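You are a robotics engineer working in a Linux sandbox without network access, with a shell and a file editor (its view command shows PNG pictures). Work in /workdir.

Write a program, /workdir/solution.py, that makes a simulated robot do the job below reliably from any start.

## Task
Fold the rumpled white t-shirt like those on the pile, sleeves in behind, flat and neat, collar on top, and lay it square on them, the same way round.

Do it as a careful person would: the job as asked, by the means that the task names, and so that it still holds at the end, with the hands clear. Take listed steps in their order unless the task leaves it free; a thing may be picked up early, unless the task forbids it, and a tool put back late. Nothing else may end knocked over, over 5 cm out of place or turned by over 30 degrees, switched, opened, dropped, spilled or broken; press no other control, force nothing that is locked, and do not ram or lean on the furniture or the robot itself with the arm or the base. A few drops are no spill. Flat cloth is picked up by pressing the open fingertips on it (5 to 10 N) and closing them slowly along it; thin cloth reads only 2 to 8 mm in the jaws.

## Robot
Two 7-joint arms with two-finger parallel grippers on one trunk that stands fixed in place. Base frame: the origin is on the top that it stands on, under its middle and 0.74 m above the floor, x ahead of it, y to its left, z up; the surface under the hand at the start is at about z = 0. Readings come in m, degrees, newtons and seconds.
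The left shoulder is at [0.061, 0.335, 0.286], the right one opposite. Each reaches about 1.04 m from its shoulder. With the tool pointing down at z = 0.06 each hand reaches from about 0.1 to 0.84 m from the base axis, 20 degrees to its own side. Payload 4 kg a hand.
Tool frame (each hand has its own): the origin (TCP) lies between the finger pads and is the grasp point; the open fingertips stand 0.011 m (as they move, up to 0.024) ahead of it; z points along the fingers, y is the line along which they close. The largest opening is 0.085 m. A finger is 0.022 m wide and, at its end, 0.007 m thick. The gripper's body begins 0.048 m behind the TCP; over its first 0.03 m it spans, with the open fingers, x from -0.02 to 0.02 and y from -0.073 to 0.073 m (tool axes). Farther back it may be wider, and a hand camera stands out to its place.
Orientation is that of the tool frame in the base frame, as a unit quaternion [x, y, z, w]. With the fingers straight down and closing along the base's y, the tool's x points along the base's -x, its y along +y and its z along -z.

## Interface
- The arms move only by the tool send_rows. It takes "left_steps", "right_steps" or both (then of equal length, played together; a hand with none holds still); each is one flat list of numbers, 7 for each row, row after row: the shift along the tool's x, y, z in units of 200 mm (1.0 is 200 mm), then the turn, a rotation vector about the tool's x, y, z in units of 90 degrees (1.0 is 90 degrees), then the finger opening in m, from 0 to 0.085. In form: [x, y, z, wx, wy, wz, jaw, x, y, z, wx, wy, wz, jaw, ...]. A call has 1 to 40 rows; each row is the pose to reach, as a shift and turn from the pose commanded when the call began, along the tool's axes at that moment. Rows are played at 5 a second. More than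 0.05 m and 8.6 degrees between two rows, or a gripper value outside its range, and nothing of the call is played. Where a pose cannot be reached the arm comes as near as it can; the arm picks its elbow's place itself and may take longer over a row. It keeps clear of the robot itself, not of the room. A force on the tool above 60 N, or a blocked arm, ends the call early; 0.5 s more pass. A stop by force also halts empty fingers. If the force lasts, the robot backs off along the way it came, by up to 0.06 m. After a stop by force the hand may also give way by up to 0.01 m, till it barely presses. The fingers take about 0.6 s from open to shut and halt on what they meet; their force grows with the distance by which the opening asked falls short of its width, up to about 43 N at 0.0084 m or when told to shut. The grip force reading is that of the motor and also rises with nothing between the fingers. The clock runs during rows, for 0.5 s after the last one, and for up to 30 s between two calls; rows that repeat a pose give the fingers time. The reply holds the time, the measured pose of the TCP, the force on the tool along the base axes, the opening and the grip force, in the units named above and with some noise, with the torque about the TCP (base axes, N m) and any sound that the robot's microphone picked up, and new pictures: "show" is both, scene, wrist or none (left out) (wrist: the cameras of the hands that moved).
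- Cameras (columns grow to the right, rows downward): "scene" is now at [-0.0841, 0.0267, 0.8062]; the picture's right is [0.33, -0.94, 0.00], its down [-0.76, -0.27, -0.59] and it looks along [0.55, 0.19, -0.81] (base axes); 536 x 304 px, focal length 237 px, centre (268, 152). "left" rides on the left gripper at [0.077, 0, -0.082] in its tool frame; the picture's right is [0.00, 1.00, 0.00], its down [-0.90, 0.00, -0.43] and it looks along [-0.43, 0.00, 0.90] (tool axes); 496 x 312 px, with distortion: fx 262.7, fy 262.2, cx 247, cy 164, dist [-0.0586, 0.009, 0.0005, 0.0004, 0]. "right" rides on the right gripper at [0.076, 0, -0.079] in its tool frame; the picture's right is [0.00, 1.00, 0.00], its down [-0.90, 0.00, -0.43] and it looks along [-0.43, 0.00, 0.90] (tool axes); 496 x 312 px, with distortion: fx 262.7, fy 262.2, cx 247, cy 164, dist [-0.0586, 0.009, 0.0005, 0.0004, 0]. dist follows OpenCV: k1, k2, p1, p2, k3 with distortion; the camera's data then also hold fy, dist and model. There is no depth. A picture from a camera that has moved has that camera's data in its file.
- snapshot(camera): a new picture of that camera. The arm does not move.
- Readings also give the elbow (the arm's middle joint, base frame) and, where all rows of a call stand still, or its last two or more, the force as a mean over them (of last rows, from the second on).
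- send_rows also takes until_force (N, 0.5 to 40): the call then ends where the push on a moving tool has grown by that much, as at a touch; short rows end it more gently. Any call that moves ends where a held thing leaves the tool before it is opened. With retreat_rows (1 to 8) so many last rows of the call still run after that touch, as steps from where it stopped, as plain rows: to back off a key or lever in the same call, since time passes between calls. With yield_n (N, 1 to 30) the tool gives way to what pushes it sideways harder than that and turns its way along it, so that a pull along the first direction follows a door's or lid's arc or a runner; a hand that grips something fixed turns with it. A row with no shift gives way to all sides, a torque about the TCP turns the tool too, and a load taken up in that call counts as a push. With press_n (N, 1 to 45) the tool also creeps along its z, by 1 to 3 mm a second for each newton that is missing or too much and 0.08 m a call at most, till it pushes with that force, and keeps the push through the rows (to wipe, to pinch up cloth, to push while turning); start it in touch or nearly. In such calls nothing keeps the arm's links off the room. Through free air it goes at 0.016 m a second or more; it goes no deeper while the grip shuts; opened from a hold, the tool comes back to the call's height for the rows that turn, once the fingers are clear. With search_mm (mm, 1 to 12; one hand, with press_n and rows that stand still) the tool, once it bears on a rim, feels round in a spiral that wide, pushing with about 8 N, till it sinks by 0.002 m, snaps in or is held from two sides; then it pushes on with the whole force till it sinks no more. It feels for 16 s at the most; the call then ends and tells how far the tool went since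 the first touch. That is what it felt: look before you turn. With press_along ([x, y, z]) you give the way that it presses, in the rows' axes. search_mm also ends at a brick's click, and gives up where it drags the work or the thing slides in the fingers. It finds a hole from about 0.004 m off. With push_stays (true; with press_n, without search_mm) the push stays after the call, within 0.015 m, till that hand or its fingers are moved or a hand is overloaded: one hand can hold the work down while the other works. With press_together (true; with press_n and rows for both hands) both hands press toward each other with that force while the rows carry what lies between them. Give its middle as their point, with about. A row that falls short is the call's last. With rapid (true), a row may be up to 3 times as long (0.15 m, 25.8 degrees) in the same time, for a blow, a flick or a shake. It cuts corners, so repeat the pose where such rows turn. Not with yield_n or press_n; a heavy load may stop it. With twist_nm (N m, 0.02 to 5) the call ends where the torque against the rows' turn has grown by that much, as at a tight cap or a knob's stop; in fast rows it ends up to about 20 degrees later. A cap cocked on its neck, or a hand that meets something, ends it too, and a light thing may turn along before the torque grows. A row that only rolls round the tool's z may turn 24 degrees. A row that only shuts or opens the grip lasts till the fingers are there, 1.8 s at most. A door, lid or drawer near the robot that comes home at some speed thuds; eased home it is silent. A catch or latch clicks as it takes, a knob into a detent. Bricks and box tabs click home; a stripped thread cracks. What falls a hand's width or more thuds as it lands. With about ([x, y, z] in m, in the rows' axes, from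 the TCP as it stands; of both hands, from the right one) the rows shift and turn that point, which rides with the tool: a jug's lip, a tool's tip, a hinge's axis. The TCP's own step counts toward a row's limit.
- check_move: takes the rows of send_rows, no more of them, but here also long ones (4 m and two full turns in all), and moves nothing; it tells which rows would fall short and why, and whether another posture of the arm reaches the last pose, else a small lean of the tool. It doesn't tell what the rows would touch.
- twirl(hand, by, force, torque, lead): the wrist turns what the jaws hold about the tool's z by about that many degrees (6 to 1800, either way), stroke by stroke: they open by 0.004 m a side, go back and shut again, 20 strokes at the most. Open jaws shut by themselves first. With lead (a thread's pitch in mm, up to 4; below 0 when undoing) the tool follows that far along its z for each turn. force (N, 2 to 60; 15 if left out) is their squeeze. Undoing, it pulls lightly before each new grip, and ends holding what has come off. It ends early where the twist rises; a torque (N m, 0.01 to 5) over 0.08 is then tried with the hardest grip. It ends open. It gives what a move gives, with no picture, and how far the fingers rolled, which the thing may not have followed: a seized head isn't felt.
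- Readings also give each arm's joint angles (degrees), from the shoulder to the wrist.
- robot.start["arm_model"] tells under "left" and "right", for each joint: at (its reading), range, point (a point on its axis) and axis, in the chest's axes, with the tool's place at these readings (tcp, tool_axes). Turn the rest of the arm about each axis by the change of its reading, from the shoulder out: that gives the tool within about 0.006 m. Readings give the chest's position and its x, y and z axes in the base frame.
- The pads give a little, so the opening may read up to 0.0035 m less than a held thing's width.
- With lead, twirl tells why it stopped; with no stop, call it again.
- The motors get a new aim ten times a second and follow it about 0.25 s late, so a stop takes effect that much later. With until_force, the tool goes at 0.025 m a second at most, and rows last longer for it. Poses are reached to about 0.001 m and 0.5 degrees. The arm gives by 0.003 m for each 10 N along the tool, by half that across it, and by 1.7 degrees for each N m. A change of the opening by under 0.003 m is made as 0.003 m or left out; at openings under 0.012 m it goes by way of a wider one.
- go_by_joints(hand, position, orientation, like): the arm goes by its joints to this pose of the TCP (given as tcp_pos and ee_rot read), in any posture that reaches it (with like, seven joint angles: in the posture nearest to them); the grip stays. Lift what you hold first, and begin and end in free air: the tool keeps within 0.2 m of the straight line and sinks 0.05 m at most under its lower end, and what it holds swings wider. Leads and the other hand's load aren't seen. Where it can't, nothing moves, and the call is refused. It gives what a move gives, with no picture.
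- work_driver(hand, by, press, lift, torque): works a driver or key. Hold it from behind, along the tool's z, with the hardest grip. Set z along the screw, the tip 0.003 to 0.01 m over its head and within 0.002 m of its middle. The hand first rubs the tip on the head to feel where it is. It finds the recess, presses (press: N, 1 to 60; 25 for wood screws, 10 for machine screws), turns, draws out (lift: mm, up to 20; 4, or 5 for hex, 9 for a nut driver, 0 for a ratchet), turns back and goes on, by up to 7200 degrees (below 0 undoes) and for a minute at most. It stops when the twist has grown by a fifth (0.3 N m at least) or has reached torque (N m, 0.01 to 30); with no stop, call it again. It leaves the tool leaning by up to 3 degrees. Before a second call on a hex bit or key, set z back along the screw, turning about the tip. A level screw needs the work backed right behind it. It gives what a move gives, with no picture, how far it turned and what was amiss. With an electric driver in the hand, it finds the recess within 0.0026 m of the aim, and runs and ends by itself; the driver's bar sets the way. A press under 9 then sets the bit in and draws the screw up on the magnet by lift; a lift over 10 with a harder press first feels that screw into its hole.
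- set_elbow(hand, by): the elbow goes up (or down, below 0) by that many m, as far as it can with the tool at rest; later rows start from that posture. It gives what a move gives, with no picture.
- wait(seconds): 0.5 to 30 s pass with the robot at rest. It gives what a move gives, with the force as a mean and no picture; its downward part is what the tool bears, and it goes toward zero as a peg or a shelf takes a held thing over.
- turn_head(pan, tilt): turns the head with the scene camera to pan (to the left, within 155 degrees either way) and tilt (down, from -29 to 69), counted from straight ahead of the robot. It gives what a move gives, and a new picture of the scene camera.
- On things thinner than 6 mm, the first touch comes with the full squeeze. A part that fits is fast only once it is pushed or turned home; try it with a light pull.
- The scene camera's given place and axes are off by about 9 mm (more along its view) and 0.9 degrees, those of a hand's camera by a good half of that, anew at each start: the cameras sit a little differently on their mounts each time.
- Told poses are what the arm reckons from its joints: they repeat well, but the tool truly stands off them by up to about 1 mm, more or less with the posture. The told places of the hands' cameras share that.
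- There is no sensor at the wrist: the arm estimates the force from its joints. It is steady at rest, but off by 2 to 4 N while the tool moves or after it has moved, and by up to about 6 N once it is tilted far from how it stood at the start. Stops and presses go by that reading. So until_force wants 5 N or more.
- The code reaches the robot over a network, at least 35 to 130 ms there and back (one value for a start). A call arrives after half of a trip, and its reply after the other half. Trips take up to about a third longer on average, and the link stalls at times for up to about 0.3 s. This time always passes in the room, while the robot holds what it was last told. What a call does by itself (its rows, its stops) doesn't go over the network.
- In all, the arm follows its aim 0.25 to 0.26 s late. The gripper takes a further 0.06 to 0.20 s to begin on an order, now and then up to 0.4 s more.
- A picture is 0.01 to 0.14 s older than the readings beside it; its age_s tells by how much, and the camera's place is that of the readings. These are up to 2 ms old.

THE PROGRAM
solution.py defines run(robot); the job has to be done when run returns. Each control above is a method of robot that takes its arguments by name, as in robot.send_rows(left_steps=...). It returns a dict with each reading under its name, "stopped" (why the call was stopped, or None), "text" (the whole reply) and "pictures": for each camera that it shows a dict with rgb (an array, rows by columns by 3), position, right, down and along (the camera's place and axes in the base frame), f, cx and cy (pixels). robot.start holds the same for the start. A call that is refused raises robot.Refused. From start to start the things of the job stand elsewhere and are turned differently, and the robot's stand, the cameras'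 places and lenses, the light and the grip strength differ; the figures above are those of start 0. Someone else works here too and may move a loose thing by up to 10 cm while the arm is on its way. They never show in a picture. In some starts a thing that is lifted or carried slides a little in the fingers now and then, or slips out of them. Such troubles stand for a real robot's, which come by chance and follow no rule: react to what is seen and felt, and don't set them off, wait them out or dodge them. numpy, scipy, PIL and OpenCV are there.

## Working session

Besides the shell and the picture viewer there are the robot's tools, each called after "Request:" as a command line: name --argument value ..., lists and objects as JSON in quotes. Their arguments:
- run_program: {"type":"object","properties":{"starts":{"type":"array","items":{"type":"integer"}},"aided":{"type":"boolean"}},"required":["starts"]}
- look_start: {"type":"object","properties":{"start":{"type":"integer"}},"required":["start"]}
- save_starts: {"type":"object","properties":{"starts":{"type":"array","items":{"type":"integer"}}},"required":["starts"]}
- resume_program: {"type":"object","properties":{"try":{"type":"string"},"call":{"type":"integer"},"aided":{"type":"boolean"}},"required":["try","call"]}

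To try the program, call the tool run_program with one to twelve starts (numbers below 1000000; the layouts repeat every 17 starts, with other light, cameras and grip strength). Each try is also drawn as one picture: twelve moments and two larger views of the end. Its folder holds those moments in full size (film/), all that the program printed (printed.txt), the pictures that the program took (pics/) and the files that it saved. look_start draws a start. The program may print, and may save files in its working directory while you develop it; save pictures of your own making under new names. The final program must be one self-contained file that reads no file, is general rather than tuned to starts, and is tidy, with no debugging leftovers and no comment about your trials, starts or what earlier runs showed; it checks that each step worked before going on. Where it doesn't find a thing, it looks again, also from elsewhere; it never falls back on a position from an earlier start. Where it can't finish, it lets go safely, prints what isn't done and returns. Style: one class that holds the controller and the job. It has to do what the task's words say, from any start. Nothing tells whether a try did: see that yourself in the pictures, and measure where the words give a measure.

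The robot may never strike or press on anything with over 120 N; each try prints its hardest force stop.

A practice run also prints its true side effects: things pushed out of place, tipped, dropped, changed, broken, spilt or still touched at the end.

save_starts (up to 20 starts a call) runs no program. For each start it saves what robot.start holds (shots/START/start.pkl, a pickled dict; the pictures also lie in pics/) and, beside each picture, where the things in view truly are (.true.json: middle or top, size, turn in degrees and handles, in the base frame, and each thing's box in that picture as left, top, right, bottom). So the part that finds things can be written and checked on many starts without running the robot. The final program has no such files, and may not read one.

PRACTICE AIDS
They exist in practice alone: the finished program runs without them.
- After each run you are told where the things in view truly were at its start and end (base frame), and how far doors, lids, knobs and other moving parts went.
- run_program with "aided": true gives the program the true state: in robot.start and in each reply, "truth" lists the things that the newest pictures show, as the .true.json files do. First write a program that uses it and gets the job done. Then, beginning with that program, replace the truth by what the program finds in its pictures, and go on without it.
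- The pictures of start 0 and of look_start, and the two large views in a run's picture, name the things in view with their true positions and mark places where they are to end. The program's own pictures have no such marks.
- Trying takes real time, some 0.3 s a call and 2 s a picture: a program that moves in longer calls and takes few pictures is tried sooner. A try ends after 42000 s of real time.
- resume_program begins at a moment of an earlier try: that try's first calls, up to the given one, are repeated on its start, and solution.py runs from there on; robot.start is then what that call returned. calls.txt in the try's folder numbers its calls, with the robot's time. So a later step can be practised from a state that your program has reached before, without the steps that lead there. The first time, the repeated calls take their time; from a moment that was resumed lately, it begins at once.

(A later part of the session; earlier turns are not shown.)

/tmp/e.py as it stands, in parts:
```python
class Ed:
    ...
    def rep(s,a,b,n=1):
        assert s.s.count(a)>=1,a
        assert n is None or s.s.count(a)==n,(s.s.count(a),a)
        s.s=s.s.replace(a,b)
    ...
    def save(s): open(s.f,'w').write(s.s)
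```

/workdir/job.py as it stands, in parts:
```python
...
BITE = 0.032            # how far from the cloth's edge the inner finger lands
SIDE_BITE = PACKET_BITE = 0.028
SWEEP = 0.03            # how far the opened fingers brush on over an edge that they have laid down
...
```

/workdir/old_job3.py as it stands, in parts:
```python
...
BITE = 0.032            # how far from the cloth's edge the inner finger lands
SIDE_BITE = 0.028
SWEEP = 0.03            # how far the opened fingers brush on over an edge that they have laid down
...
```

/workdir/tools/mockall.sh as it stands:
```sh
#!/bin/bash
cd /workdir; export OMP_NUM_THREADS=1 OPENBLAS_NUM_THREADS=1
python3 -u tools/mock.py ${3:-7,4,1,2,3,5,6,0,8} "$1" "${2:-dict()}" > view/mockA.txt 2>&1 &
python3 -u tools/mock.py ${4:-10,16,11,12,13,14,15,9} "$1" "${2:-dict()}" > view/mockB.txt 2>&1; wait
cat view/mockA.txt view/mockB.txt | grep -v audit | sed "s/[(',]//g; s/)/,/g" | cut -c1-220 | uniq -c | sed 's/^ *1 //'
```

```bash
cd /workdir && sed -n 520,1680p job.py | tail -c +29501 | head -c 29500
```

```text
g[:, None, None] + inward[:, None, None] * (
            np.arange(0.002, 0.026, 0.001)[:, None] + 1j * np.linspace(-0.016, 0.016, 9))
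        shade = sample(np.log(view.rgb.max(-1) + 4), view.cells, patch)
        line = np.minimum(shade[:, :-8], shade[:, 8:]) - shade[:, 4:-4]
        stitched = np.clip(np.percentile(line, 30, axis=2).max(1) / 0.08, 0, 1)
        stitched *= sample(view.ink, view.cells, patch).mean((1, 2)) < 0.05
        hem = np.clip(ndimage.uniform_filter1d(stitched, 111, mode="wrap") / 0.2 - 1, 0, 1)
        disc = grid(0, 0.045, 0.006).ravel()
        bulk = sample(view.mask, view.cells, ring[:, None] + disc[np.abs(disc) < 0.045]).mean(1)
        firm = sample(view.mask, view.cells, patch[:, -8:]).mean((1, 2)) > 0.9
        merit = np.where(view.plain & firm, stitched - 0.6 * hem + 2 * (0.5 - bulk), -9)
        peaks = np.flatnonzero(merit == ndimage.maximum_filter1d(merit, 15, mode="wrap"))
        best = peaks[np.argsort(-merit[peaks])[:8]]
        return ring[best], inward[best], merit[best]

    # ---------------------------------------------------------------- handling

    def holds(self, hand):
        return self.jaw[hand] == 0 and self.now[hand + "_grip_width"] > 0.0008

    def still_there(self, hand):
        """Whether the newest picture of a hand shows the cloth below it where it was seen before."""
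        below, eye = place(self.pose_of(hand)), self.picture(hand)["position"]
        cells = grid(below, 0.2)
        sights = cells + (cells - place(eye)) * np.linspace(0, self.view.z, 5)[:, None, None] / (eye[2] - self.view.z)
        cloth, seen = (sample(mask, self.view.cells, sights, 0) > 0 for mask in (self.view.mask, self.view.seen))
        bare, cloth, seen = ~grown(cloth.any(0), 5), cloth[0], seen.all(0)
        view = self.top_view(hand, cells, self.view.z, self.view.with_pile, bare)
        known = view.seen & seen & (np.abs(cells - below) < 0.09)
        wrong = known & np.where(view.cloth, bare, grown(cloth, -5))
        return (view.seen & bare).sum() < 30 or wrong.sum() <= 0.08 * known.sum()

    @staticmethod
    def pinching(p, inward, width, gap):
        """The pose at which the fingertips, that far apart, stand gap over the table with the inner one at p."""
        x, z = tool_axes(p)
        ahead, rise = np.interp(width, [0, 0.03, 0.05], [FINGER, 0.0232, 0.0205]), abs(np.cross(z, x)[2])
        return changed(p, -inward * width / 2, 0.009 * abs(x[2]) + (width / 2 + 0.005) * rise - ahead * z[2] + gap, width)

    def approach(self, choice, opening):
        """Brings the open fingers over their places, parks an idle arm and makes sure that the work can be done."""
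        if choice.cost > FEASIBLE:
            raise Mishap("the arms cannot do that there")
        goals, hovers = {}, {}
        for hand, poses, q in zip(choice.hands, choice.poses, choice.postures):
            goals[hand], hovers[hand] = q, [changed(poses[0], jaw=opening)]
            if len(choice.hands) == 1:
                passed = self.follow(hand, q, between(poses, 5))
                goals[OTHER[hand]] = self.parking(OTHER[hand], passed, place(poses[0]))[0]
        self.travel(goals)
        self.move(hovers, "wrist")
        if not all(self.still_there(hand) for hand in choice.hands):
            raise Mishap("the cloth has moved")
        if not self.in_reach(dict(zip(choice.hands, choice.poses[:, 1:]))):
            raise Mishap("the arms would fall short")

    def pinch(self, choice, gap, opening):
        """Presses the open fingertips on the cloth and closes the outer finger toward the inner one."""
        empty = {hand: (poses[1], inward) for hand, poses, inward in zip(choice.hands, choice.poses, choice.inward)}

        def go(*stages):
            self.move({hand: [self.pinching(*spot, share * opening, gap + above) for share, above in stages]
                       for hand, spot in empty.items()})

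        for _ in range(3):
            go((1, 0.02), (1, 0.005), (1, 0), (1, 0), (0.74, 0), (0.48, 0), (0, 0), (0, 0), (0, 0))
            empty = {hand: (changed(p, 0.005 * inward), inward) for hand, (p, inward) in empty.items()
                     if not self.holds(hand)}
            if not empty:
                return
            go((0, 0.02), (1, 0.02))
            gap -= 0.001
        raise Mishap("the cloth was not caught")

    def handle(self, choice, gap=0.0005, opening=0.03, gently=False):
        """Pinches the cloth, takes it along the chosen ways and lets it go, brushing over its edge unless gently."""
        self.approach(choice, opening)
        self.pinch(choice, gap, opening)
        self.trail, ways = dict(zip(choice.hands, choice.poses[:, 1:-2])), {}
        for hand, poses in zip(choice.hands, choice.poses):
            end, swept, lifted = (changed(p, jaw=opening) for p in poses[-3:])
            release = [changed(end, jaw=0.017), swept] if gently else [end, changed((end + swept) / 2, z=end[2] + 0.002)]
            ways[hand] = [*poses[2:-2], poses[-3], *release, swept, lifted]
        self.move(ways)
        self.trail, self.doubt = {}, 0.0

    @contextmanager
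    def recovering(self):
        """After a mishap in the steps within, frees the hands for another try."""
        try:
            yield
        except Mishap as mishap:
            print("trying again:", mishap)
            self.let_go()

    def let_go(self):
        """Takes held cloth back the way it came, opens the hands and raises them."""
        trail, self.trail = self.trail, {}
        self.doubt = min(self.doubt + 0.7, 2.8)
        try:
            if any(self.holds(hand) for hand in trail):
                fine = {hand: between(poses, 8) for hand, poses in trail.items()}
                reached = sum(np.linalg.norm(poses[:, :3] - self.pose_of(hand)[:3], axis=1)
                              for hand, poses in fine.items()).argmin()
                self.move({hand: [changed(p, z=max(p[2], 0.05)) for p in poses[[reached, *range(reached // 8 * 8, -1, -8)]]]
                           for hand, poses in fine.items()})
        except Mishap as mishap:
            print("letting go here:", mishap)
        for hand in HANDS:
            p = changed(self.pose_of(hand), jaw=max(self.jaw[hand], 0.05))
            try:
                self.move({hand: [p, changed(p, z=max(p[2], HOVER))]})
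            except Mishap as mishap:
                print(f"the {hand} hand stays low:", mishap)

    @staticmethod
    def laying(held, inward, lifted, end, way, turn, drop, drag, stretch=0.0):
        """Ways on which two hands lift cloth that then hangs by drop, turn it and draw it down flat along way."""
        centre, low, high = held.mean(-1), FINGER + drop + 0.025, FINGER + drop + 0.05
        start, off = end - way * (drop + drag), (held - centre[..., None])[..., None]
        centres = np.stack(np.broadcast_arrays(centre, lifted, (lifted + start) / 2, start, end - 0.05 * way, end), 1)
        turns = np.exp(1j * np.angle(turn)[:, None] * np.array([0, 0.3, 0.65, 1, 1, 1]))[:, None]
        apart = off + unit(off) * stretch * np.array([0, 0.3, 0.5, 0.5, 0.5, 0.5])
        return (centres[:, None] + apart * turns,
                np.array([FINGER, high, high, low, 0.06, FINGER + 0.008]), np.asarray(inward)[..., None] * turns)

    # ------------------------------------------------------------ spreading out

    def draw_out(self, view, grips, level=0.0):
        """Hangs the shirt up by one of the grips, which lie on that level, and draws it down in a line; returns its end."""
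        edge, inward, merit = grips
        strip = (np.linspace(-0.05, 0.48, 12)[:, None] + 1j * np.array([-0.08, 0, 0.08])).ravel()
        tip, way, cost = self.placements(strip, np.array([0, 0.46]), 4)
        cost += self.plan(tip[:, None, None] + way[:, None, None] * np.array([[0.03], [0.44]]), FINGER,
                          way[:, None, None] * np.array([[1], [-1]])).cost
        lines = tip[:, None] + way[:, None] * np.array([-0.06, 0.2, 0.42, 0.46])
        heights = np.array([FINGER + level, 0.3, 0.56, 0.33, 0.08, FINGER + 0.008])
        dragging = self.plan(lines[:, None], heights[2:], way[:, None, None]).cost + np.abs(tip - view.centre)
        line, grip = combinations(np.argsort(cost + dragging)[:30], np.arange(len(edge)))
        held = edge[grip] + BITE * inward[grip]
        at = np.c_[held, (view.centre + 0.6 * held + 0.4 * lines[line, 0]) / 2, lines[line]]
        across = inward[grip, None] * np.exp(1j * np.angle(-way[line] / inward[grip])[:, None] * [0, 0.25, 0.55, 0.85, 1, 1])
        choice = self.choose(self.plan(at[:, None], heights, across[:, None], hover=HOVER + level),
                             cost[line] - 6 * merit[grip] + over(0.03, self.room(edge[grip], not level), 0.01))
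        best = line[choice.index]
        self.handle(choice, level + 0.0005)
        self.last_seen = tip[best] + 0.23 * way[best]
        return lines[best, -1] + 0.04 * way[best]

    @staticmethod
    def far_ends(view, near):
        """The two ends of a drawn-out shirt, the one near a place first, and the ways into the cloth there."""
        far = view.ring[np.abs(view.ring - near).argmax()]
        tips = np.array([view.ring[np.argmax(np.abs(view.ring - far) - 0.3 * np.abs(view.ring - near))], far])
        inward = np.array([unit(view.cells[view.mask & (np.abs(view.cells - tip) < 0.05)].mean() - tip) for tip in tips])
        return tips + 0.004 * inward, inward

    def spreading_places(self):
        """Places where a shirt held by two far ends can be laid so that its other corners come within reach."""
        points = (np.linspace(-0.32, 0.02, 7)[:, None] + 1j * np.linspace(-0.2, 0.2, 9)).ravel()
        origin, way, cost = self.placements(points, np.array([0.21j, -0.21j, -0.28 + 0.14j, -0.28 - 0.14j]), 5, 0.02)
        for pair, inward in (([-0.27 + 0.135j, -0.27 - 0.135j], 1), ([-0.11 + 0.17j, -0.26 - 0.03j], 0.8 - 0.6j),
                             ([-0.11 - 0.17j, -0.26 + 0.03j], 0.8 + 0.6j)):
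            at = origin[:, None, None] + way[:, None, None] * np.array(pair)[:, None]
            cost = cost + 0.5 * np.minimum(self.plan(at, FINGER, inward * way[:, None, None]).cost, 3 * FEASIBLE)
        at = origin[:, None, None] + way[:, None, None] * (np.array([[0.2j], [-0.2j]]) + [-0.36, 0])
        descent = self.plan(at, FINGER + np.array([0.315, 0.008]), 1j * way[:, None, None]).cost
        best = np.argsort(cost + descent + over(descent, 0.7 * FEASIBLE, 1))[:70]
        return origin[best], way[best], cost[best]

    def open_up(self, view, ends, inward):
        """Lifts the shirt by its two far ends and lays it out between the hands."""
        held = ends + BITE * inward
        line, places = unit(held[0] - held[1]), self.spreading_places()
        index, lifted = combinations(np.arange(len(places[0])), [held.mean(), (held.mean() + EASY_SPOT) / 2])
        origin, way, cost = (part[index] for part in places)
        turn = 1j * way / line * np.sign(dot(1j * way, line) + 1e-6)
        choice = self.choose(self.plan(*self.laying(held, inward, lifted, origin, way, turn, 0.29, 0.07)),
                             cost + np.abs(origin - 0.3 * way - held.mean()) + 5 * np.abs(lifted - held.mean()))
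        self.handle(choice)
        self.last_seen = origin[choice.index] - 0.14 * way[choice.index]

    def folding_cost(self, origin, way):
        """How hard the hardest fold is for a shirt face down at each of the places, and how hard all that is left."""
        line = self.pile.width / 2
        steps = [self.side_fold(np.array([0.035 + HALF_WIDTH * 1j * side, 0.305 + 0.24j * side]), side, line) for side in (1, -1)]
        steps += [self.half_fold(start + np.array([1j, -1j]) * (line - 0.025), end) for start, end in ((0, LENGTH), (LENGTH, 0))]
        here, turn = origin[:, None, None], way[:, None, None]
        costs = np.array([self.plan(here + turn * at[:, [0, 2, -1]], z[..., [0, 2, -1]], turn * across, 0.02).cost
                          for at, z, across in steps])
        some = np.maximum(costs[:2].max(0), costs[2:].min(0)) <= 1.5 * FEASIBLE
        ends = np.full((2, len(origin)), 2 * FEASIBLE)
        if some.any():
            ends[:, some] = [self.finishing_cost(origin[some], way[some], sense) for sense in (1, -1)]
        hardest = np.maximum(costs[:2].max(0), np.maximum(costs[2:], 0.6 * ends).min(0))
        return hardest, costs[:2].sum(0) + (costs[2:] + 0.7 * ends).min(0) + over(hardest, 0.6 * FEASIBLE, 1.6)

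    def shirt_points(self):
        points = grid(MIDDLE, 0.3, 0.05).ravel()
        return np.concatenate([points[self.pattern_distance(points) < 0], PATTERN, np.linspace(-0.14j, 0.14j, 6) - 0.015])

    def places_to_lay(self, name):
        """Good places to fold the shirt at, with lengths of drag, if it is laid there by the named corners."""
        if self.folding_places is None:
            handled = np.array([0.03 + 0.12j, 0.03 - 0.12j, 0.3 + 0.2j, 0.3 - 0.2j, 0.38])
            origin, way, cost = self.placements(self.shirt_points(), handled, 8, 0.025)
            self.folding_places = origin, way, cost + self.folding_cost(origin, way)[1]
        index, drag = combinations(np.argsort(self.folding_places[2])[:130], [0.065, 0.13])
        origin, way, cost = (part[index] for part in self.folding_places)
        spot, sense, drop = HOLDS[name]
        held = np.array([spot, np.conj(spot)]) + sense * BITE
        at = held[:, None] + sense * (drop + drag)[:, None, None] * np.array([1, 0])
        cost = cost + self.crowding(origin + way * at[:, :, 0].mean(1), way, np.array([-0.16j, 0, 0.16j]), 0.0) - 20 * drag
        descent = self.plan(origin[:, None, None] + way[:, None, None] * at, FINGER + np.array([drop + 0.025, 0.008]),
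                            way[:, None, None]).cost
        best = np.argsort(cost + descent)[:60]
        return origin[best], way[best], drag[best], cost[best]

    def plan_laying(self, view, pairs, wanted):
        """The best way to lift the shirt by a pair of corners and lay it face down where it can be folded."""
        options = []
        for pair in pairs:
            (spot, sense, drop), places = HOLDS[pair.name], self.places_to_lay(pair.name)
            above = (pair.held.mean() + 2 * view.centre) / 3
            index, lifted = combinations(np.arange(len(places[0])), [above, pair.held.mean(), (above + EASY_SPOT) / 2, EASY_SPOT])
            origin, way, drag, cost = (part[index] for part in places)
            line = unit(pair.held[0] - pair.held[1])
            front = 1j * line * np.sign(dot(pair.front, 1j * line))
            plan = self.plan(*self.laying(pair.held, pair.inward, lifted, origin + way * (spot.real + sense * BITE),
                                          -sense * way, -sense * way / front, drop, drag, 0.008))
            plan.middle, plan.drag = origin + MIDDLE * way, drag
            cost = cost + 8 * (pair.name != wanted) + 5 * np.abs(lifted - above) + np.abs(plan.middle - view.centre)
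            options.append(SimpleNamespace(name=pair.name, **vars(self.choose(plan, cost))))
        return min(options, key=lambda option: option.total, default=None)

    def flaws(self, view, shirt):
        """How far a shirt is from lying flat on its face where it can be folded: 1 is just good, infinite will not do."""
        local = (view.cells - shirt.origin) / shirt.way
        body = (np.abs(local.imag) < HALF_WIDTH) & (np.abs(local.real - MIDDLE) < 0.25)
        body[body] = self.pattern_distance(local[body]) < -0.006
        judged = body & (view.seen | (self.room(view.cells) < -0.005))

        def bare(part):
            return 1 - view.mask[judged & part].mean() if (judged & part).any() else 0.0

        inner = grown(view.mask, -5)
        if (bare(body) > 0.06 or shirt.match < 0.8 or bare(local.real > 0.36) > 0.3
                or (view.ink & inner).sum() * CELL ** 2 > 1.2e-4):
            return {"shape": np.inf}
        grooves = cv2.morphologyEx(cv2.GaussianBlur(np.log(view.rgb[..., 2] + 4), (0, 0), 1.3), cv2.MORPH_BLACKHAT,
                                   cv2.getStructuringElement(cv2.MORPH_ELLIPSE, (9, 9))) > 0.06
        middle = inner & (np.abs(local.imag) < 0.115) & (np.abs(local.real - 0.2) < 0.168)
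        return {"pleats": grooves[middle].sum() * CELL ** 2 / 0.0016,
                "corners": max(bare((side * local.imag > 0.11) & (local.real < 0.06)) for side in (1, -1)) / 0.35,
                "ends": max(sum(bare((np.abs(local.imag - side * 0.06) < 0.04) & end) for end in (
                    local.real < 0.04, local.real > 0.375)) for side in (1, -1)) / 0.3,
                "place": (self.folding_cost(np.array([shirt.origin]), np.array([shirt.way]))[0][0] / FEASIBLE) ** 2}

    def spread_out(self):
        """Works on the shirt till it lies flat on its face; returns its place."""
        drawn_end, draws, lays, held_by = None, 0, 0, None
        for _ in range(36):
            with self.recovering():
                view = self.look()
                if self.home and drawn_end is None:
                    self.return_pile(view.cells[view.mask][::40])
                    view = self.look()
                if drawn_end is not None and self.doubt < 2:
                    ends, inward = self.far_ends(view, drawn_end)
                    if abs(ends[0] - ends[1]) > 0.42 - 0.03 * draws:
                        self.open_up(view, ends, inward)
                        drawn_end = None
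                    else:
                        drawn_end, draws = self.draw_out(view, (ends[1:], inward[1:], np.zeros(1))), draws + 1
                    continue
                shirt = self.flat_fit(view)
                worst = max(self.flaws(view, shirt).values())
                good = worst < 1 + 0.35 * max(lays - 2, 0) + 0.2 * self.doubt
                if good and (held_by == "hem" or lays > 2 or self.doubt > 1):
                    return shirt
                fit = self.recognise(view)
                pairs = self.pairs_to_hold(view, fit) if fit.match > 0.8 and view.mask.sum() * CELL ** 2 > 0.06 else []
                choice = self.plan_laying(view, [pair for pair in pairs if pair.name == "hem" or not good],
                                          "shoulders" if held_by == "hem" else "hem")
                if good and (not choice or choice.cost > 0.7 * FEASIBLE):
                    return shirt
                if choice and choice.cost <= FEASIBLE and self.doubt < 2 and (lays % 5 < 4 or worst < 3):
                    self.handle(choice)
                    self.last_seen, held_by, lays = choice.middle, choice.name, lays + 1
                else:
                    drawn_end = self.draw_out(view, self.grips_on_outline(view))
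                    draws, lays, held_by = 0, lays + (lays % 5 == 4), None
        raise Stuck("the shirt could not be spread out flat")

    # ----------------------------------------------------------------- folding

    SENSE_BIAS = 0

    @staticmethod
    def side_fold(edges, side, line):
        """Ways on the shirt that turn points of one side over the line at that distance from its middle."""
        sleeve = edges.real[:, None] > 0.2
        line = line + 0.012 * sleeve        # the yoke folds in a wide bend, so the sleeve is taken less far
        radius = np.maximum(side * edges.imag[:, None] - SIDE_BITE - line, 0.01)
        angles = np.radians([0, 45, 90, 135, 180])
        across = line + radius * np.cos(angles) - 0.012 * angles / np.pi
        z = FINGER + (0.75 * radius + 0.008) * np.sin(angles) + 0.013 * angles / np.pi
        return edges.real[:, None] + 0.013 * sleeve * angles / np.pi + 1j * side * across, z, -1j * side

    @staticmethod
    def half_fold(edges, other_end):
        """Ways on the shirt that take one end over to the other, so that the collar ends beyond the hem."""
        sense = np.sign((other_end - edges.mean()).real)
        held = edges + sense * BITE
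        angles, off = np.radians([0, 45, 90, 135, 180]), held.imag - held.imag.mean()
        ends = other_end - 0.01 - sense * BITE + 1j * (off + 0.004 * np.sign(off))
        radius = (ends - held)[:, None] / 2
        z = FINGER + 0.75 * np.abs(radius) * np.sin(angles) + 0.018 * angles / np.pi
        return held[:, None] + radius * (1 - np.cos(angles)), z, sense

    def plan_fold(self, shirt, at, z, inward, sweep):
        """The best way to follow ways on the shirt, pinching square to the edge or askew."""
        twists = np.array(list(product((0, 0.35, -0.35), repeat=len(at))))[..., None]
        plan = self.plan(shirt.origin + shirt.way * at, z, shirt.way * inward * np.exp(1j * twists), sweep)
        return self.choose(plan, 4 * np.abs(twists).sum((1, 2)))

    def sticking_out(self, view, shirt, side, line):
        """The points of the hem and of the sleeve that lie well beyond a fold line."""
        local = (view.cells - shirt.origin) / shirt.way
        hidden = ~view.seen & grown(view.mask, 14) & (np.abs(local.imag) < min(shirt.reach[side], HALF_WIDTH))
        local, edges = local[view.mask | hidden & (self.pattern_distance(local) < 0)], []
        for part in (local[np.abs(local.real - local.real[np.abs(local.imag) < line].min() - 0.03) < 0.012],
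                     local[local.real > 0.2]):
            outmost = np.percentile(side * part.imag, 99.8 if len(part) > 3000 else 99) if len(part) else 0
            if outmost > line + 0.018:
                edges.append(part.real[side * part.imag > outmost - 0.02].mean() + 1j * side * outmost)
        return np.array(edges)

    def refit(self, view, shirt, folded):
        """The place of a shirt and how far its sides reach, after the named side, if any, has been folded in."""
        def distance(at, reach):
            one, other = (reach if side == folded else shirt.reach[side] for side in (1, -1))
            return np.max([self.pattern_distance(at), at.imag - one, -at.imag - other], axis=0)

        fits = []
        for reach in (self.pile.width / 2, HALF_WIDTH + 0.05):
            origin = view.centre - shirt.way * self.pattern_cells[distance(self.pattern_cells, reach) < 0].mean()
            fits.append(self.fitted(view, distance, [origin.real, origin.imag, np.angle(shirt.way), reach]))
        fit = min(fits, key=lambda one: one.miss - 0.03 * one.match)
        if fit.match < 0.78:
            raise Misshapen("the shirt lost its shape")
        fit.reach = {side: fit.rest[0] if side == folded else shirt.reach[side] for side in (1, -1)}
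        return fit

    def fold_sides(self, shirt):
        """Folds one side and then the other onto the back, till nothing sticks out."""
        half, folds, view, side = self.pile.width / 2 - 0.002, 0, self.view, 0
        shirt.reach = {1: 1.0, -1: 1.0}
        sides = sorted((1, -1), key=lambda s: box_distance(shirt.origin + shirt.way * (MIDDLE + 0.2j * s), self.pile))
        for _ in range(10):
            with self.recovering():
                if view is None:
                    view = self.look()
                    shirt = self.refit(view, shirt, side)
                seen, view = view, None
                for side in sides:
                    other = shirt.reach[-side]
                    line = np.clip(2 * half - other, half - 0.008, half + 0.008) if other < half + 0.025 else half
                    edges = self.sticking_out(seen, shirt, side, line if folds < 2 else max(line, half) + 0.006)
                    if len(edges):
                        break
                else:
                    return shirt
                if folds == 5:
                    break
                for some in (edges, edges[-1:]):
                    choice = self.plan_fold(shirt, *self.side_fold(some, side, line), 0.02)
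                    if choice.cost <= FEASIBLE and self.doubt < 2:
                        break
                self.handle(choice, gently=True)
                folds += 1
        raise Misshapen("the sides do not stay folded")

    def finishing_cost(self, origin, way, sense):
        """How hard stacking is after shirts at these places are folded toward the collar (sense 1) or the hem (-1)."""
        cost = self.stacking_cost(origin + way * (LENGTH / 2 + 0.108 * sense), sense * way, -way)
        return np.minimum(cost - self.places_for_pile()[1][0], 2 * FEASIBLE) - sense * self.SENSE_BIAS

    def fold_in_half(self, shirt):
        """Folds the strip in half; returns the way to the packet's open end and whether the collar is on top."""
        view, strip_area, done = self.view, self.view.mask.sum(), None
        for _ in range(5):
            with self.recovering():
                if view is None:
                    view = self.look()
                    if done and view.mask.sum() < 0.7 * strip_area:
                        return done
                    shirt = self.refit(view, shirt, 0)
                seen, view, options = view, None, []
                local = (seen.cells[seen.mask] - shirt.origin) / shirt.way
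                ends = np.percentile(local.real, [0.5, 99.8])
                spans = np.array([np.percentile(local.imag[np.abs(local.real - end) < 0.06], [2, 98]) for end in ends])
                for sense in (1, -1):
                    (end, other_end), (span, other_span) = ends[::sense], spans[::sense]
                    other_end, sides = other_end + 1j * other_span.mean(), span + [0.021, -0.021]
                    edges = [self.edge_near(seen, shirt.origin + shirt.way * (end + 1j * across), sense * shirt.way)
                             for across in sides]
                    if None not in edges:
                        ways = self.half_fold((np.array(edges) - shirt.origin) / shirt.way, other_end)
                        choice = self.plan_fold(shirt, *ways, SWEEP)
                        options.append((choice.total + self.finishing_cost(np.array([shirt.origin]), np.array([shirt.way]),
                                                                           sense)[0], sense, choice))
                if not options:
                    break
                _, sense, choice = min(options)
                done = sense * shirt.way, sense < 0
                self.handle(choice, 0.0015)
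                self.last_seen = shirt.origin + shirt.way * (MIDDLE + sense * 0.1)
                return done
        raise Misshapen("the shirt could not be folded in half")

    # ---------------------------------------------------------------- stacking

    def map_pushes(self):
        """Places for the pile, its own first, with the costs of laying the shirt on it there and of pushes between them."""
        if self.pushes is None:
            pile = self.home or self.pile
            spots = np.array(sorted(pile.centre + pile.way * grid(0, 0.52, 0.04).ravel(), key=lambda s: abs(s - pile.centre)))
            room = self.room(spots[:, None] + pile.way * rim_of(pile), False).min(1)
            spots = spots[(room >= min(room[0], 0.035)) & (spots.real >= min(spots[0].real, 0.2))]
            shifts, graphs = spots - spots[:, None], np.full((2, len(spots), len(spots)), np.inf)
            halfway = np.array([np.abs((spot + spots)[:, None] / 2 - spots).argmin(1) for spot in spots])
            for loaded, quarter, hand in product((0, 1), range(4), HANDS):
                inward = pile.way * 1j ** quarter
                behind = spots - inward * ((pile.width if quarter % 2 else pile.length) / 2 + 0.03)
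                ways = np.broadcast_arrays(behind[:, None, None], [0.17, 0.019], -1j * inward)
                cost = self.rehearse(self.easiest_poses(*ways, (hand,), PUSH_LEANS[loaded])[1], (hand,), 2)[0]
                cost = np.maximum(np.maximum(cost, cost[:, None]), cost[halfway])
                graphs[loaded] = np.minimum(graphs[loaded], self.push_cost(shifts / inward, cost))
            grips, inward, _, _, leans = self.packet_grips(pile)
            at = spots[:, None, None] + pile.way * (grips[:, None] + [-0.21, 0])
            laying = self.plan(at, pile.top + np.array([0.25, 0.04]), pile.way * inward[:, None], 0.012, leans, 0.18).cost
            self.pushes = spots, laying, graphs
        return self.pushes

    @staticmethod
    def push_cost(shift, strain):
        """The cost of a push by so much along and across the normal of the pushed side."""
        slant = np.abs(np.angle(shift))
        return (2 + 5 * np.abs(shift) + 6 * slant ** 2 + over(slant, 0.47, 0.06) + over(np.abs(shift), PUSH, 0.005)
                + strain + over(strain, 0.7 * FEASIBLE, 1))

    def blocking(self, cloth, spots):
        """The cost of cloth with these points being in the pile's way, for each of the pile's places."""
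        gaps = box_distance(cloth[..., None] - (spots - self.pile.centre), self.pile).min(-2, initial=1)
        return over(0.045, gaps, 0.006) * (np.abs(spots - self.pile.centre) > 0.03)

    def places_for_pile(self, cloth=NOTHING):
        """Where to have the pile when the shirt is laid on it, with the cost of that and of sliding it there and home."""
        spots, laying, (bare, loaded) = self.map_pushes()
        there = dijkstra(bare + self.blocking(cloth, spots), indices=np.abs(spots - self.pile.centre).argmin())
        cost = laying + 0.25 * (there + dijkstra(loaded.T, indices=0))
        return spots[cost.argsort()], np.sort(cost)

    def plan_pushes(self, goals, way, cloth):
        """Plans to push the pile toward each goal with the sides of the open fingers, turning it toward a way."""
        pile = self.pile
        shifts = goals - pile.centre
        quar
```

```bash
cd /workdir && sed -n 520,1680p job.py | tail -c +59001
```

```text
ter = np.round(np.angle(shifts / pile.way) / (np.pi / 2))
        inward, depth = pile.way * 1j ** quarter, np.where(quarter % 2, pile.width, pile.length) / 2
        turn = np.clip(np.angle(way / pile.way), -0.08 - 1.5 * np.abs(shifts), 0.08 + 1.5 * np.abs(shifts))
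        slant = np.clip(np.angle(shifts / inward) - turn / 2, -0.5, 0.5)
        ahead, aside = inward * np.exp(1j * (slant + turn / 2)), np.clip(-depth * np.tan(slant), -0.028, 0.028)
        touch = inward * (1j * aside - depth - 0.013)
        at = pile.centre + np.c_[touch - 0.028 * inward, touch, touch * np.exp(1j * turn) + ahead * dot(shifts, ahead)]
        bulge = -2.6 * aside        # the pile's sides are rounded, so off their middle they slant
        across = -1j * inward[:, None] * np.exp(1j * np.c_[bulge, bulge, bulge + turn])
        plan = self.plan(at[:, None], 0.019, across[:, None], -0.02, PUSH_LEANS[int(self.loaded)], 0.17, 0.0)
        return plan, self.push_cost(shifts / inward, plan.cost) + over(0.06, np.abs(at[:, :1] - cloth).min(1, initial=1), 0.005)

    def push_pile(self, choice):
        pile = self.pile
        self.approach(choice, 0.085)
        hand, (_, behind, touch, end, back, lifted) = choice.hands[0], (changed(p, jaw=0.085) for p in choice.poses[0])
        self.move({hand: [behind]})
        self.home = self.home or SimpleNamespace(**vars(pile))
        try:
            self.move({hand: [touch, end, end]}, step=0.02)
        finally:
            pile.centre += place(self.pose_of(hand) - touch)
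            self.folding_places = None
        self.move({hand: [back, lifted]})
        self.doubt = 0.0

    def slide_pile(self, goal, way, tolerance, cloth=NOTHING):
        """Slides the pile round the cloth to a place, looking at it after each push; returns whether it got there."""
        for tries in range(14):
            with self.recovering():
                self.pile_has_moved()
                pile, (spots, _, graphs) = self.pile, self.map_pushes()
                if max(abs(goal - pile.centre), 0.1 * abs(np.angle(pile.way / way))) < tolerance + 0.0015 * tries:
                    return True
                graph, blocked, off = graphs[int(self.loaded)], self.blocking(cloth, spots), np.abs(spots - pile.centre)
                near = (off > 0.018) & (off < PUSH + 0.03)
                plan, graph[off.argmin(), near] = self.plan_pushes(spots[near], way, cloth)
                onward = blocked + dijkstra((graph + blocked).T, indices=np.abs(spots - goal).argmin())
                choice = self.choose(plan, (graph[off.argmin()] + onward)[near] - plan.cost)
                if choice.total > 150:
                    return False
                self.push_pile(choice)
        return False

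    def return_pile(self, cloth=NOTHING):
        """Slides the pile back to where it stood; returns whether it is there."""
        if self.home and self.slide_pile(self.home.centre, self.home.way, 0.018, cloth):
            self.home = self.pushes = None
        return not self.home

    def packet(self, way, collar_up):
        """Looks at the folded shirt: its way points to its open end, its front to where the collar faces when it hangs."""
        view = self.look(0.42, 0.018)
        box = self.box_round(view, view.mask, way)
        if box.fill < 0.8 or abs(box.length - self.pile.length) > 0.04 or abs(box.width - self.pile.width) > 0.035:
            raise Misshapen("the folded shirt is out of shape")
        box.front, box.level = box.way if collar_up else -box.way, 0.0
        return box

    MODE = "sides"

    def packet_grips(self, packet):
        """Where to pinch the open end of the folded shirt, the ways into it there, the opening and the leans."""
        back, within, slant, opening = {"end": (0.042, 0.022, 0, 0.046), "sides": (0.05, 0.032, 90, 0.04),
                                        "corners": (0.046, 0.03, 45, 0.046)}[self.MODE]
        sides, slant = np.array([1, -1]), np.radians(slant)
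        first, last = LOW_LEANS + 0j, WIDE_LEANS + 0j
        if slant:
            first = LOW_LEANS - 0.26j * np.sin(slant)
            last = np.radians([-15j, -29j, -43j, 20 - 20j, -20 - 20j, 22 - 36j, -22 - 36j])
        return (packet.length / 2 - back + 1j * sides * (packet.width / 2 - within), -np.exp(1j * sides * slant),
                opening, first, last)

    def plan_carrying(self, packet, centre, way, level):
        """Plans to lift the folded shirt by its open end and draw it down, collar on top, at each place."""
        middle, lying, centre, way = np.broadcast_arrays(packet.centre, packet.way, centre, way)
        grips, inward, _, first, last = self.packet_grips(packet)
        held, drop = middle[:, None] + lying[:, None] * grips, packet.length / 2 + grips[0].real
        at, z, across = self.laying(held, lying[:, None] * inward, held.mean(1) - 0.7 * drop * lying,
                                    centre + way * (grips[0].real + 0.004), way, way / packet.front, drop, 0.035, 0.004)
        z = z + [packet.level, self.pile.top - 0.015, self.pile.top - 0.015, level + 0.005, level + 0.015, level + 0.012]
        return self.plan(at, z, across, -0.018 * inward, np.array([first] * 2 + [last] * 7)[:, None], 0.18)

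    def stacking_cost(self, centre, way, front):
        """How hard it is to get folded shirts at these places onto the pile."""
        goals, costs = (part[:60] for part in self.places_for_pile())
        costs = costs + self.blocking(centre[:, None] + way[:, None] * rim_of(self.pile), goals)
        best = np.c_[costs.argmin(1), (costs + 12 * np.abs(goals - centre[:, None])).argmin(1)]
        packets = SimpleNamespace(centre=centre.repeat(2), way=way.repeat(2), front=front.repeat(2), level=0.0,
                                  length=self.pile.length, width=self.pile.width)
        carrying = self.plan_carrying(packets, goals[best.ravel()], self.pile.way, self.pile.top).cost
        return (np.take_along_axis(costs, best, 1) + carrying.reshape(-1, 2)).min(1)

    def carry(self, packet, choice):
        self.handle(choice, packet.level + (0.003 if self.MODE == "end" else 0.001), self.packet_grips(packet)[2], gently=True)

    def put_aside(self, packet):
        """Lays the folded shirt where it is easier to take to the pile from; returns the way to its open end."""
        centre, way, cost = self.placements(rim_of(packet), np.array([0.13, -0.1]), 12, 0.03)
        cost += np.minimum(self.stacking_cost(centre, way, way), 3 * FEASIBLE) + 2 * np.abs(np.angle(way / self.pile.way))
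        choice = self.choose(self.plan_carrying(packet, centre, way, 0.0), cost + 2 * np.abs(centre - packet.centre))
        self.carry(packet, choice)
        self.last_seen = centre[choice.index]
        return way[choice.index]

    def stack(self, way, collar_up):
        """Takes the folded shirt to the pile, which is first slid within reach of both hands if need be."""
        self.pile_has_moved()
        slides = asides = 0
        for _ in range(9):
            with self.recovering():
                self.MODE = self.MODE if collar_up else "end"
                packet = self.packet(way, collar_up)
                cloth = self.view.cells[self.view.mask][::20]
                centres, costs = self.places_for_pile(cloth)
                stays = np.abs(centres - self.pile.centre) == np.abs(centres - self.pile.centre).min()
                best = np.argsort(costs - 1e3 * stays)[:40]
                centres, costs = np.where(stays, self.pile.centre, centres)[best], (costs + 3 * slides * ~stays)[best]
                choice = self.choose(self.plan_carrying(packet, centres, self.pile.way, self.pile.top), 0.7 * costs)
                if choice.total > (1.5 + asides) * FEASIBLE or choice.cost > FEASIBLE:
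                    if asides == 3:
                        break
                    way, collar_up, asides = self.put_aside(packet), True, asides + 1
                elif choice.index:
                    self.slide_pile(centres[choice.index], self.pile.way, 0.025, cloth)
                    slides += 1
                else:
                    self.carry(packet, choice)
                    self.loaded = True
                    return packet
        raise Misshapen("the folded shirt could not be taken to the pile")

    def overhang(self):
        """How far the shirt sticks out over the pile's two ends and its two sides."""
        pile = self.pile
        box = self.box_in_view(self.watch(pile.centre, 0.42), pile.centre, pile.top + 0.012, pile.way)
        if not box:
            raise Misshapen("the shirt is not seen on the pile")
        self.load_shift, self.load_turn = (box.centre - pile.centre) / pile.way, box.way / pile.way
        local = (self.view.cells[self.view.mask] - pile.centre) / pile.way
        ends = np.array([np.percentile(part, [0.3, 99.7]) for part in (local.real, local.imag)])
        return ends * [-1, 1] + CELL - np.array([[pile.length], [pile.width]]) / 2

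    def square_up(self, packet):
        """Lays the shirt on the pile anew till it sticks out nowhere."""
        pile = self.pile
        for tries in range(4):
            with self.recovering():
                beyond = self.overhang()
                if beyond.max() < 0.012 + 0.001 * tries:
                    return
                if beyond.max() > 0.06 or beyond.min(1).max() > 0.012 or tries == 3:
                    break
                slack = np.array([pile.length - packet.length, pile.width - packet.width]) / 2
                off = np.where(beyond.max(1) > 0.004, (beyond.max(1) + slack) * np.sign(beyond[:, 1] - beyond[:, 0]), 0)
                packet.centre, packet.way, packet.front, packet.level = pile.centre + pile.way * complex(*off), pile.way, pile.way, pile.top
                self.carry(packet, self.choose(self.plan_carrying(packet, np.array([pile.centre]), pile.way, pile.top)))
        raise Misshapen("the shirt does not lie square on the pile")

    def take_off(self):
        """Draws the shirt off the pile and onto the table."""
        self.return_pile()
        for _ in range(4):
            with self.recovering():
                self.pile_has_moved()
                inward = self.pile.way * np.array([1, 1j, -1, -1j])
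                self.draw_out(self.view, (self.pile.centre - 0.07 * inward, inward, np.zeros(4)), self.pile.top + 0.003)
                self.loaded, self.load_shift, self.load_turn = False, 0, 1
                return
        raise Stuck("the shirt lies on the pile, but not neatly")

    def survey(self):
        """Finds the table, the pile and the shirt, and makes sure of the cameras."""
        self.find_table()
        with self.recovering():
            self.check_walls()
        self.find_pile()
        for _ in range(3):
            with self.recovering():
                self.look()
                self.calibrate_cameras()
                self.pile_has_moved()
                self.feel_pile()
                self.pile = self.pile_in_view(self.watch(self.pile.centre, 0.42), self.pile.centre, self.pile.top) or self.pile
                return

    def run(self):
        try:
            self.survey()
            for _ in range(3):
                try:
                    if self.loaded:
                        self.take_off()
                    self.square_up(self.stack(*self.fold_in_half(self.fold_sides(self.spread_out()))))
                    if not self.return_pile():
                        raise Stuck("the pile could not be put back in its place")
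                    return
                except Misshapen as fault:
                    print("starting over:", fault)
            self.return_pile(NOTHING if self.loaded else self.look().outline)
            raise Stuck("the shirt could not be folded neatly")
        except (Stuck, Mishap) as problem:
            self.let_go()
            print("not done:", problem)


def run(robot):
    ShirtFolder(robot).run()
```

```bash
cd /workdir && cat tools/mock.py | head -120; cat tools/e.py
```

```text
import sys,pickle,time,json,io,contextlib; sys.path[:0]=['/workdir','/workdir/tools']
from dev import *
class Refused(Exception): pass
class Mock:
    Refused=Refused
    def __init__(s,k):
        s.start=pickle.load(open(f'shots/{k}/start.pkl','rb')); s.s=dict(s.start); s.active=0
    def reply(s,show=()):
        d=dict(s.s); d['pictures']={}
        for h in show:
            R=Rotation.from_quat(d[h+'_ee_rot']); p=dict(s.start['pictures'][h])
            p.update(rgb=np.zeros((312,496,3),'u1')+np.array([200,166,125],'u1'),position=d[h+'_tcp_pos']+R.apply([0.077,0,-0.082]),right=R.apply([0,1,0]),down=R.apply([-0.902,0,-0.4315]),along=R.apply([-0.4315,0,0.902])); d['pictures'][h]=p
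        return d
    def setq(s,h,q):
        P,_,T=s.dev.chain(h,q); s.s[h+'_joint angles']=np.degrees(q); s.s[h+'_tcp_pos']=P[7]; s.s[h+'_ee_rot']=Rotation.from_matrix(T).as_quat(); s.s[h+'_elbow']=P[3]
    def go_by_joints(s,hand,position,orientation,like):
        s.s['time_s']+=1+np.abs(np.array(like)-s.s[hand+'_joint angles']).max()/21.5; s.setq(hand,np.radians(like)); return s.reply()
    def check_move(s,**k):
        assert all(len(v)<=280 for v in k.values()); return {'text':'every row is in reach'}
    def send_rows(s,show=None,**k):
        hs=[]
        for h in HANDS:
            if h+'_steps' not in k: continue
            r=np.array(k[h+'_steps']).reshape(-1,7); hs.append(h); assert 1<=len(r)<=40
            R=Rotation.from_quat(s.s[h+'_ee_rot']); P=np.vstack([np.zeros(3),r[:,:3]*0.2]); Q=Rotation.from_rotvec(np.vstack([np.zeros(3),r[:,3:6]*np.pi/2]))
            assert np.linalg.norm(np.diff(P,axis=0),axis=1).max()<0.05 and np.degrees((Q[:-1].inv()*Q[1:]).magnitude()).max()<8.6,'row too long'
            assert r[:,6].min()>=0 and r[:,6].max()<=0.085
            p0=np.array(s.s[h+'_tcp_pos'])
            ps=[ShirtFolder.pose_of(SimpleNamespace(now={h+'_tcp_pos':p0+R.apply(a),h+'_ee_rot':(R*q).as_quat()},jaw={h:0}),h) for a,q in zip(P[1:],Q[1:])]
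            s.setq(h,s.dev.follow(h,np.radians(s.s[h+'_joint angles']),np.array(ps+ps[-1:]*2))[-1])
            s.s[h+'_grip_width']=r[-1,6]; s.s[h+'_grip_force']=30
        s.s['time_s']+=len(r)*0.2+0.6
        if any(np.array(v)[6::7].min()==0 for v in k.values()): s.active+=len(r)*0.2+0.6
        return s.reply(hs if show else ())
class M(Dev):
    dry=mock=True; save=False
    fault=0
    def survey(s): pass
    def box_in_view(s,hand,centre,z,way=None):
        cells=grid(centre,0.35); m=box_distance(cells,s.pile)<0
        if s.fault and 'overhang' in callers(): m|=box_distance(cells-0.02j*s.pile.way,s.pile)<0; s.fault-=1
        v=SimpleNamespace(cells=cells,seen=m|True,free=m|True,z=z,with_pile=False,rgb=np.zeros(m.shape+(3,))); s.view=s.outlined(v,m); s.piles.append(SimpleNamespace(**vars(s.pile)))
        return s.box_round(v,m,way)
def setup(k,**kw):
    r=Mock(k); d=M(r); r.dev=d; d.__dict__.update(kw); L=pickle.load(open('tools/layouts.pkl','rb'))[k]
    d.edges=list(L['edges']); d.pile=SimpleNamespace(**L['pile']); c=L['heap']; d.last_seen=c; d.piles=[]; d.strict=True
    d.fake=lambda at:((np.abs((at-c).real)<0.09)&(np.abs((at-c).imag)<0.1),at.real>9); return r,d
def plot(d,k,shapes):
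    cells=grid(0.35,0.75,0.005); im=np.zeros(cells.shape+(3,),'u1')+60; im[d.room(cells)>0]=(200,166,125)
    for f,col in shapes:
        m=f(cells)[0]; im[m&~grown(m,-1)]=col
    for b in d.piles:
        m=box_distance(cells,b)<0; im[m&~grown(m,-1)]=(255,255,255)
    im=im[::-1,::-1].copy(); cv2.putText(im,k,(2,12),0,0.45,(255,255,0),1); return im
if __name__=='__main__':
    T=[]; ks=[int(x) for x in sys.argv[1].split(',')]
    for k in ks:
        for shape,face in eval(sys.argv[2]):
            r,d=setup(k,shape=shape,face=face,**(eval(sys.argv[3]) if len(sys.argv)>3 else {})); shapes=[]; orig=d.look
            def look(*a):
                f=d.fake; m=f(grid(0.35,0.75,0.005)); shapes.append((lambda c,m=m:m,[(0,0,0),(0,0,255),(255,0,0),(0,120,0),(0,120,0),(0,120,0)][min(len(shapes),5)])); return orig(*a)
            d.look=look; d.real_budget=130; t=time.time(); b=io.StringIO()
            with contextlib.redirect_stdout(b):
                try: d.run()
                except Exception: print('TRACE',traceback.format_exc())
            open(f'view/mock{k}{shape}{face}.txt','w').write(b.getvalue())
            print('costs',__import__('re').findall(r'(?:HANDLE \w*?|)(\w{4}) (?:\S+ |)cost ([\d.]+)','\n'.join(l for l in b.getvalue().split('\n') if l[:4] in('HAND','PUSH')))); print(f'== {k} {shape} {face} cpu {time.time()-t:.0f} sim {r.s["time_s"]:.0f} active {r.active:.0f} carries {b.getvalue().count("HANDLE")} max {max(d.costs):.1f}')
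            for l in b.getvalue().split('\n'):
                if any(x in l for x in ('again','over:','not done')) or ('audit' in l and max(float(x.split('@')[0].split()[-1]) for x in __import__('re').findall(r' [\d.]+@',l))>7): print('  ',l)
            if 'TRACE' in b.getvalue(): print('\n'.join(b.getvalue().split('TRACE')[1].split('\n')[-9:])); sys.exit()
            T.append(plot(d,f'{k} {shape} {face}',shapes[:3]+shapes[-1:]))
    while len(T)%6: T.append(T[0]*0)
    cv2.imwrite(f'view/m{ks[0]}.png',np.vstack([np.hstack(T[i:i+6]) for i in range(0,len(T),6)])[...,::-1])
class Ed:
    def __init__(s,f): s.f=f; s.s=open(f).read()
    def rep(s,a,b,n=1):
        assert s.s.count(a)>=1,a
        assert n is None or s.s.count(a)==n,(s.s.count(a),a)
        s.s=s.s.replace(a,b)
    def between(s,a,b,new):
        i=s.s.index(a); j=s.s.index(b,i); s.s=s.s[:i]+new+s.s[j:]
    def save(s): open(s.f,'w').write(s.s)
```

```bash
cd /workdir && time tools/mockall.sh "[('D',1)]" "dict(MODE='sides',SENSE_BIAS=-8)" 1,7 3,5
```

```text
costs [_out 0.1, n_up 0.4,]
== 1 D 1 cpu 21 sim 92 active 21 carries 2 max 4.6
                                    ~~~~~~~~~~~~~~~^^
  File "/workdir/job.py" line 1443 in map_pushes
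    grips inward _ _ leans = self.packet_gripspile,
                                 ~~~~~~~~~~~~~~~~~^^^^^^
  File "/workdir/job.py" line 1541 in packet_grips
    last = np.radians[-15j -29j -43j 20 - 20j -20 - 20j 22 - 36j -22 - 36j],
TypeError: ufunc radians not supported for the input types and the inputs could not be safely coerced to any supported types according to the casting rule safe
      2 
costs [_out 0.1, n_up 0.3,]
== 3 D 1 cpu 22 sim 98 active 21 carries 2 max 0.1
                                    ~~~~~~~~~~~~~~~^^
  File "/workdir/job.py" line 1443 in map_pushes
    grips inward _ _ leans = self.packet_gripspile,
                                 ~~~~~~~~~~~~~~~~~^^^^^^
  File "/workdir/job.py" line 1541 in packet_grips
    last = np.radians[-15j -29j -43j 20 - 20j -20 - 20j 22 - 36j -22 - 36j],
TypeError: ufunc radians not supported for the input types and the inputs could not be safely coerced to any supported types according to the casting rule safe
      2 
real	0m23.007s
user	0m38.175s
sys	0m6.185s
```

```bash
cd /workdir && python3 - <<'E'
import sys; sys.path.insert(0,'tools')
from e import Ed
e=Ed('job.py')
e.rep("last = np.radians([-15j, -29j, -43j, 20 - 20j, -20 - 20j, 22 - 36j, -22 - 36j])","last = np.pi / 180 * np.array([-15j, -29j, -43j, 20 - 20j, -20 - 20j, 22 - 36j, -22 - 36j])")
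e.rep("SIDE_BITE = PACKET_BITE = 0.028","SIDE_BITE = 0.028")
e.save()
E
time tools/mockall.sh "[('D',1)]" "dict(MODE='sides',SENSE_BIAS=-8)" 1,7 3,5
```

```text
costs [_out 0.1, n_up 0.4, down 1.6, down 3.7, ides 0.3, ides 0.4, half 3.0, PUSH 2.9, arry 2.6, PUSH 1.6,]
== 1 D 1 cpu 57 sim 358 active 78 carries 8 max 4.6
costs [_out 0.5, n_up 3.3, down 9.5, ides 1.7, ides 0.1, half 4.9, PUSH 0.0, PUSH 0.1, arry 3.5, PUSH 1.6, PUSH 1.6, PUSH 1.6,]
== 7 D 1 cpu 52 sim 423 active 65 carries 7 max 10.0
costs [_out 0.1, n_up 0.3, down 0.5, down 0.8, ides 1.5, ides 0.0, half 0.6, PUSH 4.4, arry 1.6, PUSH 5.6,]
== 3 D 1 cpu 58 sim 350 active 72 carries 8 max 5.2
costs [_out 0.3, n_up 0.2, down 1.8, down 5.9, ides 0.0, ides 6.3, half 2.8, arry 2.9,]
== 5 D 1 cpu 47 sim 268 active 73 carries 8 max 6.0
real	1m50.077s
user	3m2.440s
sys	0m28.968s
```

```bash
cd /workdir && grep -A14 "^CARRY" view/mock5D1.txt | cut -c1-230 | head -30; time tools/mockall.sh "[('D',1)]" "dict(MODE='corners',SENSE_BIAS=-8)" 2,8 9,12
```

```text
CARRY sides collar up
HANDLE carry cost 2.9 total 3.6 {'right': ['(0.179,-0.018)', 14, '(0.643,-0.466)', 100, 14], 'left': ['(0.298,0.049)', 14, '(0.553,-0.350)', 100, 29]}
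[89] t=236.8 real=0 go_by_joints travel<approach<handle<carry
     l [0.264, 0.124, 0.18] F[0.0, 0.0, 0.0] w0.085 g30 q[45, 8, 0, 125, 0, 47, 0]
[90] t=244.1 real=0 go_by_joints travel<approach<handle<carry
     r [0.179, -0.018, 0.18] F[0.0, 0.0, 0.0] w0.085 g30 q[99, 3, 29, 135, 3, 25, -135]
[91] t=246.7 real=0 go_by_joints travel<approach<handle<carry
     l [0.298, 0.049, 0.18] F[0.0, 0.0, 0.0] w0.085 g30 q[38, 21, 0, 108, -16, 58, 34]
[92] t=247.5 real=0 1 move<approach<handle<carry
     l [0.298, 0.049, 0.18] F[0.0, 0.0, 0.0] w0.04 g30 q[38, 21, 0, 108, -16, 58, 34]
     r [0.179, -0.018, 0.18] F[0.0, 0.0, 0.0] w0.04 g30 q[99, 3, 29, 135, 3, 25, -135]
   audit ['go', 'pinch', 'handle']: left 0.0@0 right 2.5@5 clash 0.0@0 of 12
[94] t=250.5 real=0 12 move<go<pinch<handle
     l [0.298, 0.049, 0.025] F[0.0, 0.0, 0.0] w0.0 g30 q[36, 39, -3, 117, -22, 32, 43]
     r [0.177, -0.015, 0.025] F[0.0, 0.0, 0.0] w0.0 g30 q[96, 35, 21, 138, -1, 0, -141]
costs [_out 0.2, n_up 0.2, down 3.4, down 2.4, ides 0.0, ides 1.5, half 0.8, PUSH 0.0, PUSH 0.0, arry 0.9, PUSH 2.4, PUSH 1.6,]
== 2 D 1 cpu 56 sim 382 active 75 carries 8 max 3.3
costs [_out 0.3, n_up 0.6, down 7.5, down 8.0, ides 0.0, ides 1.8, half 4.7, arry 3.7,]
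== 8 D 1 cpu 44 sim 265 active 75 carries 8 max 29.1
costs [_out 0.3, n_up 0.3, down 4.6, down 3.7, ides 0.4, ides 0.1, half 1.0, PUSH 0.0, arry 0.8, PUSH 1.6,]
== 9 D 1 cpu 53 sim 334 active 78 carries 8 max 4.4
costs [_out 0.2, n_up 0.1, down 8.2, down 5.2, ides 2.1, ides 2.6, half 11.3, arry 6.6,]
== 12 D 1 cpu 42 sim 290 active 76 carries 8 max 8.9
real	1m41.747s
user	2m46.912s
sys	0m27.390s
```

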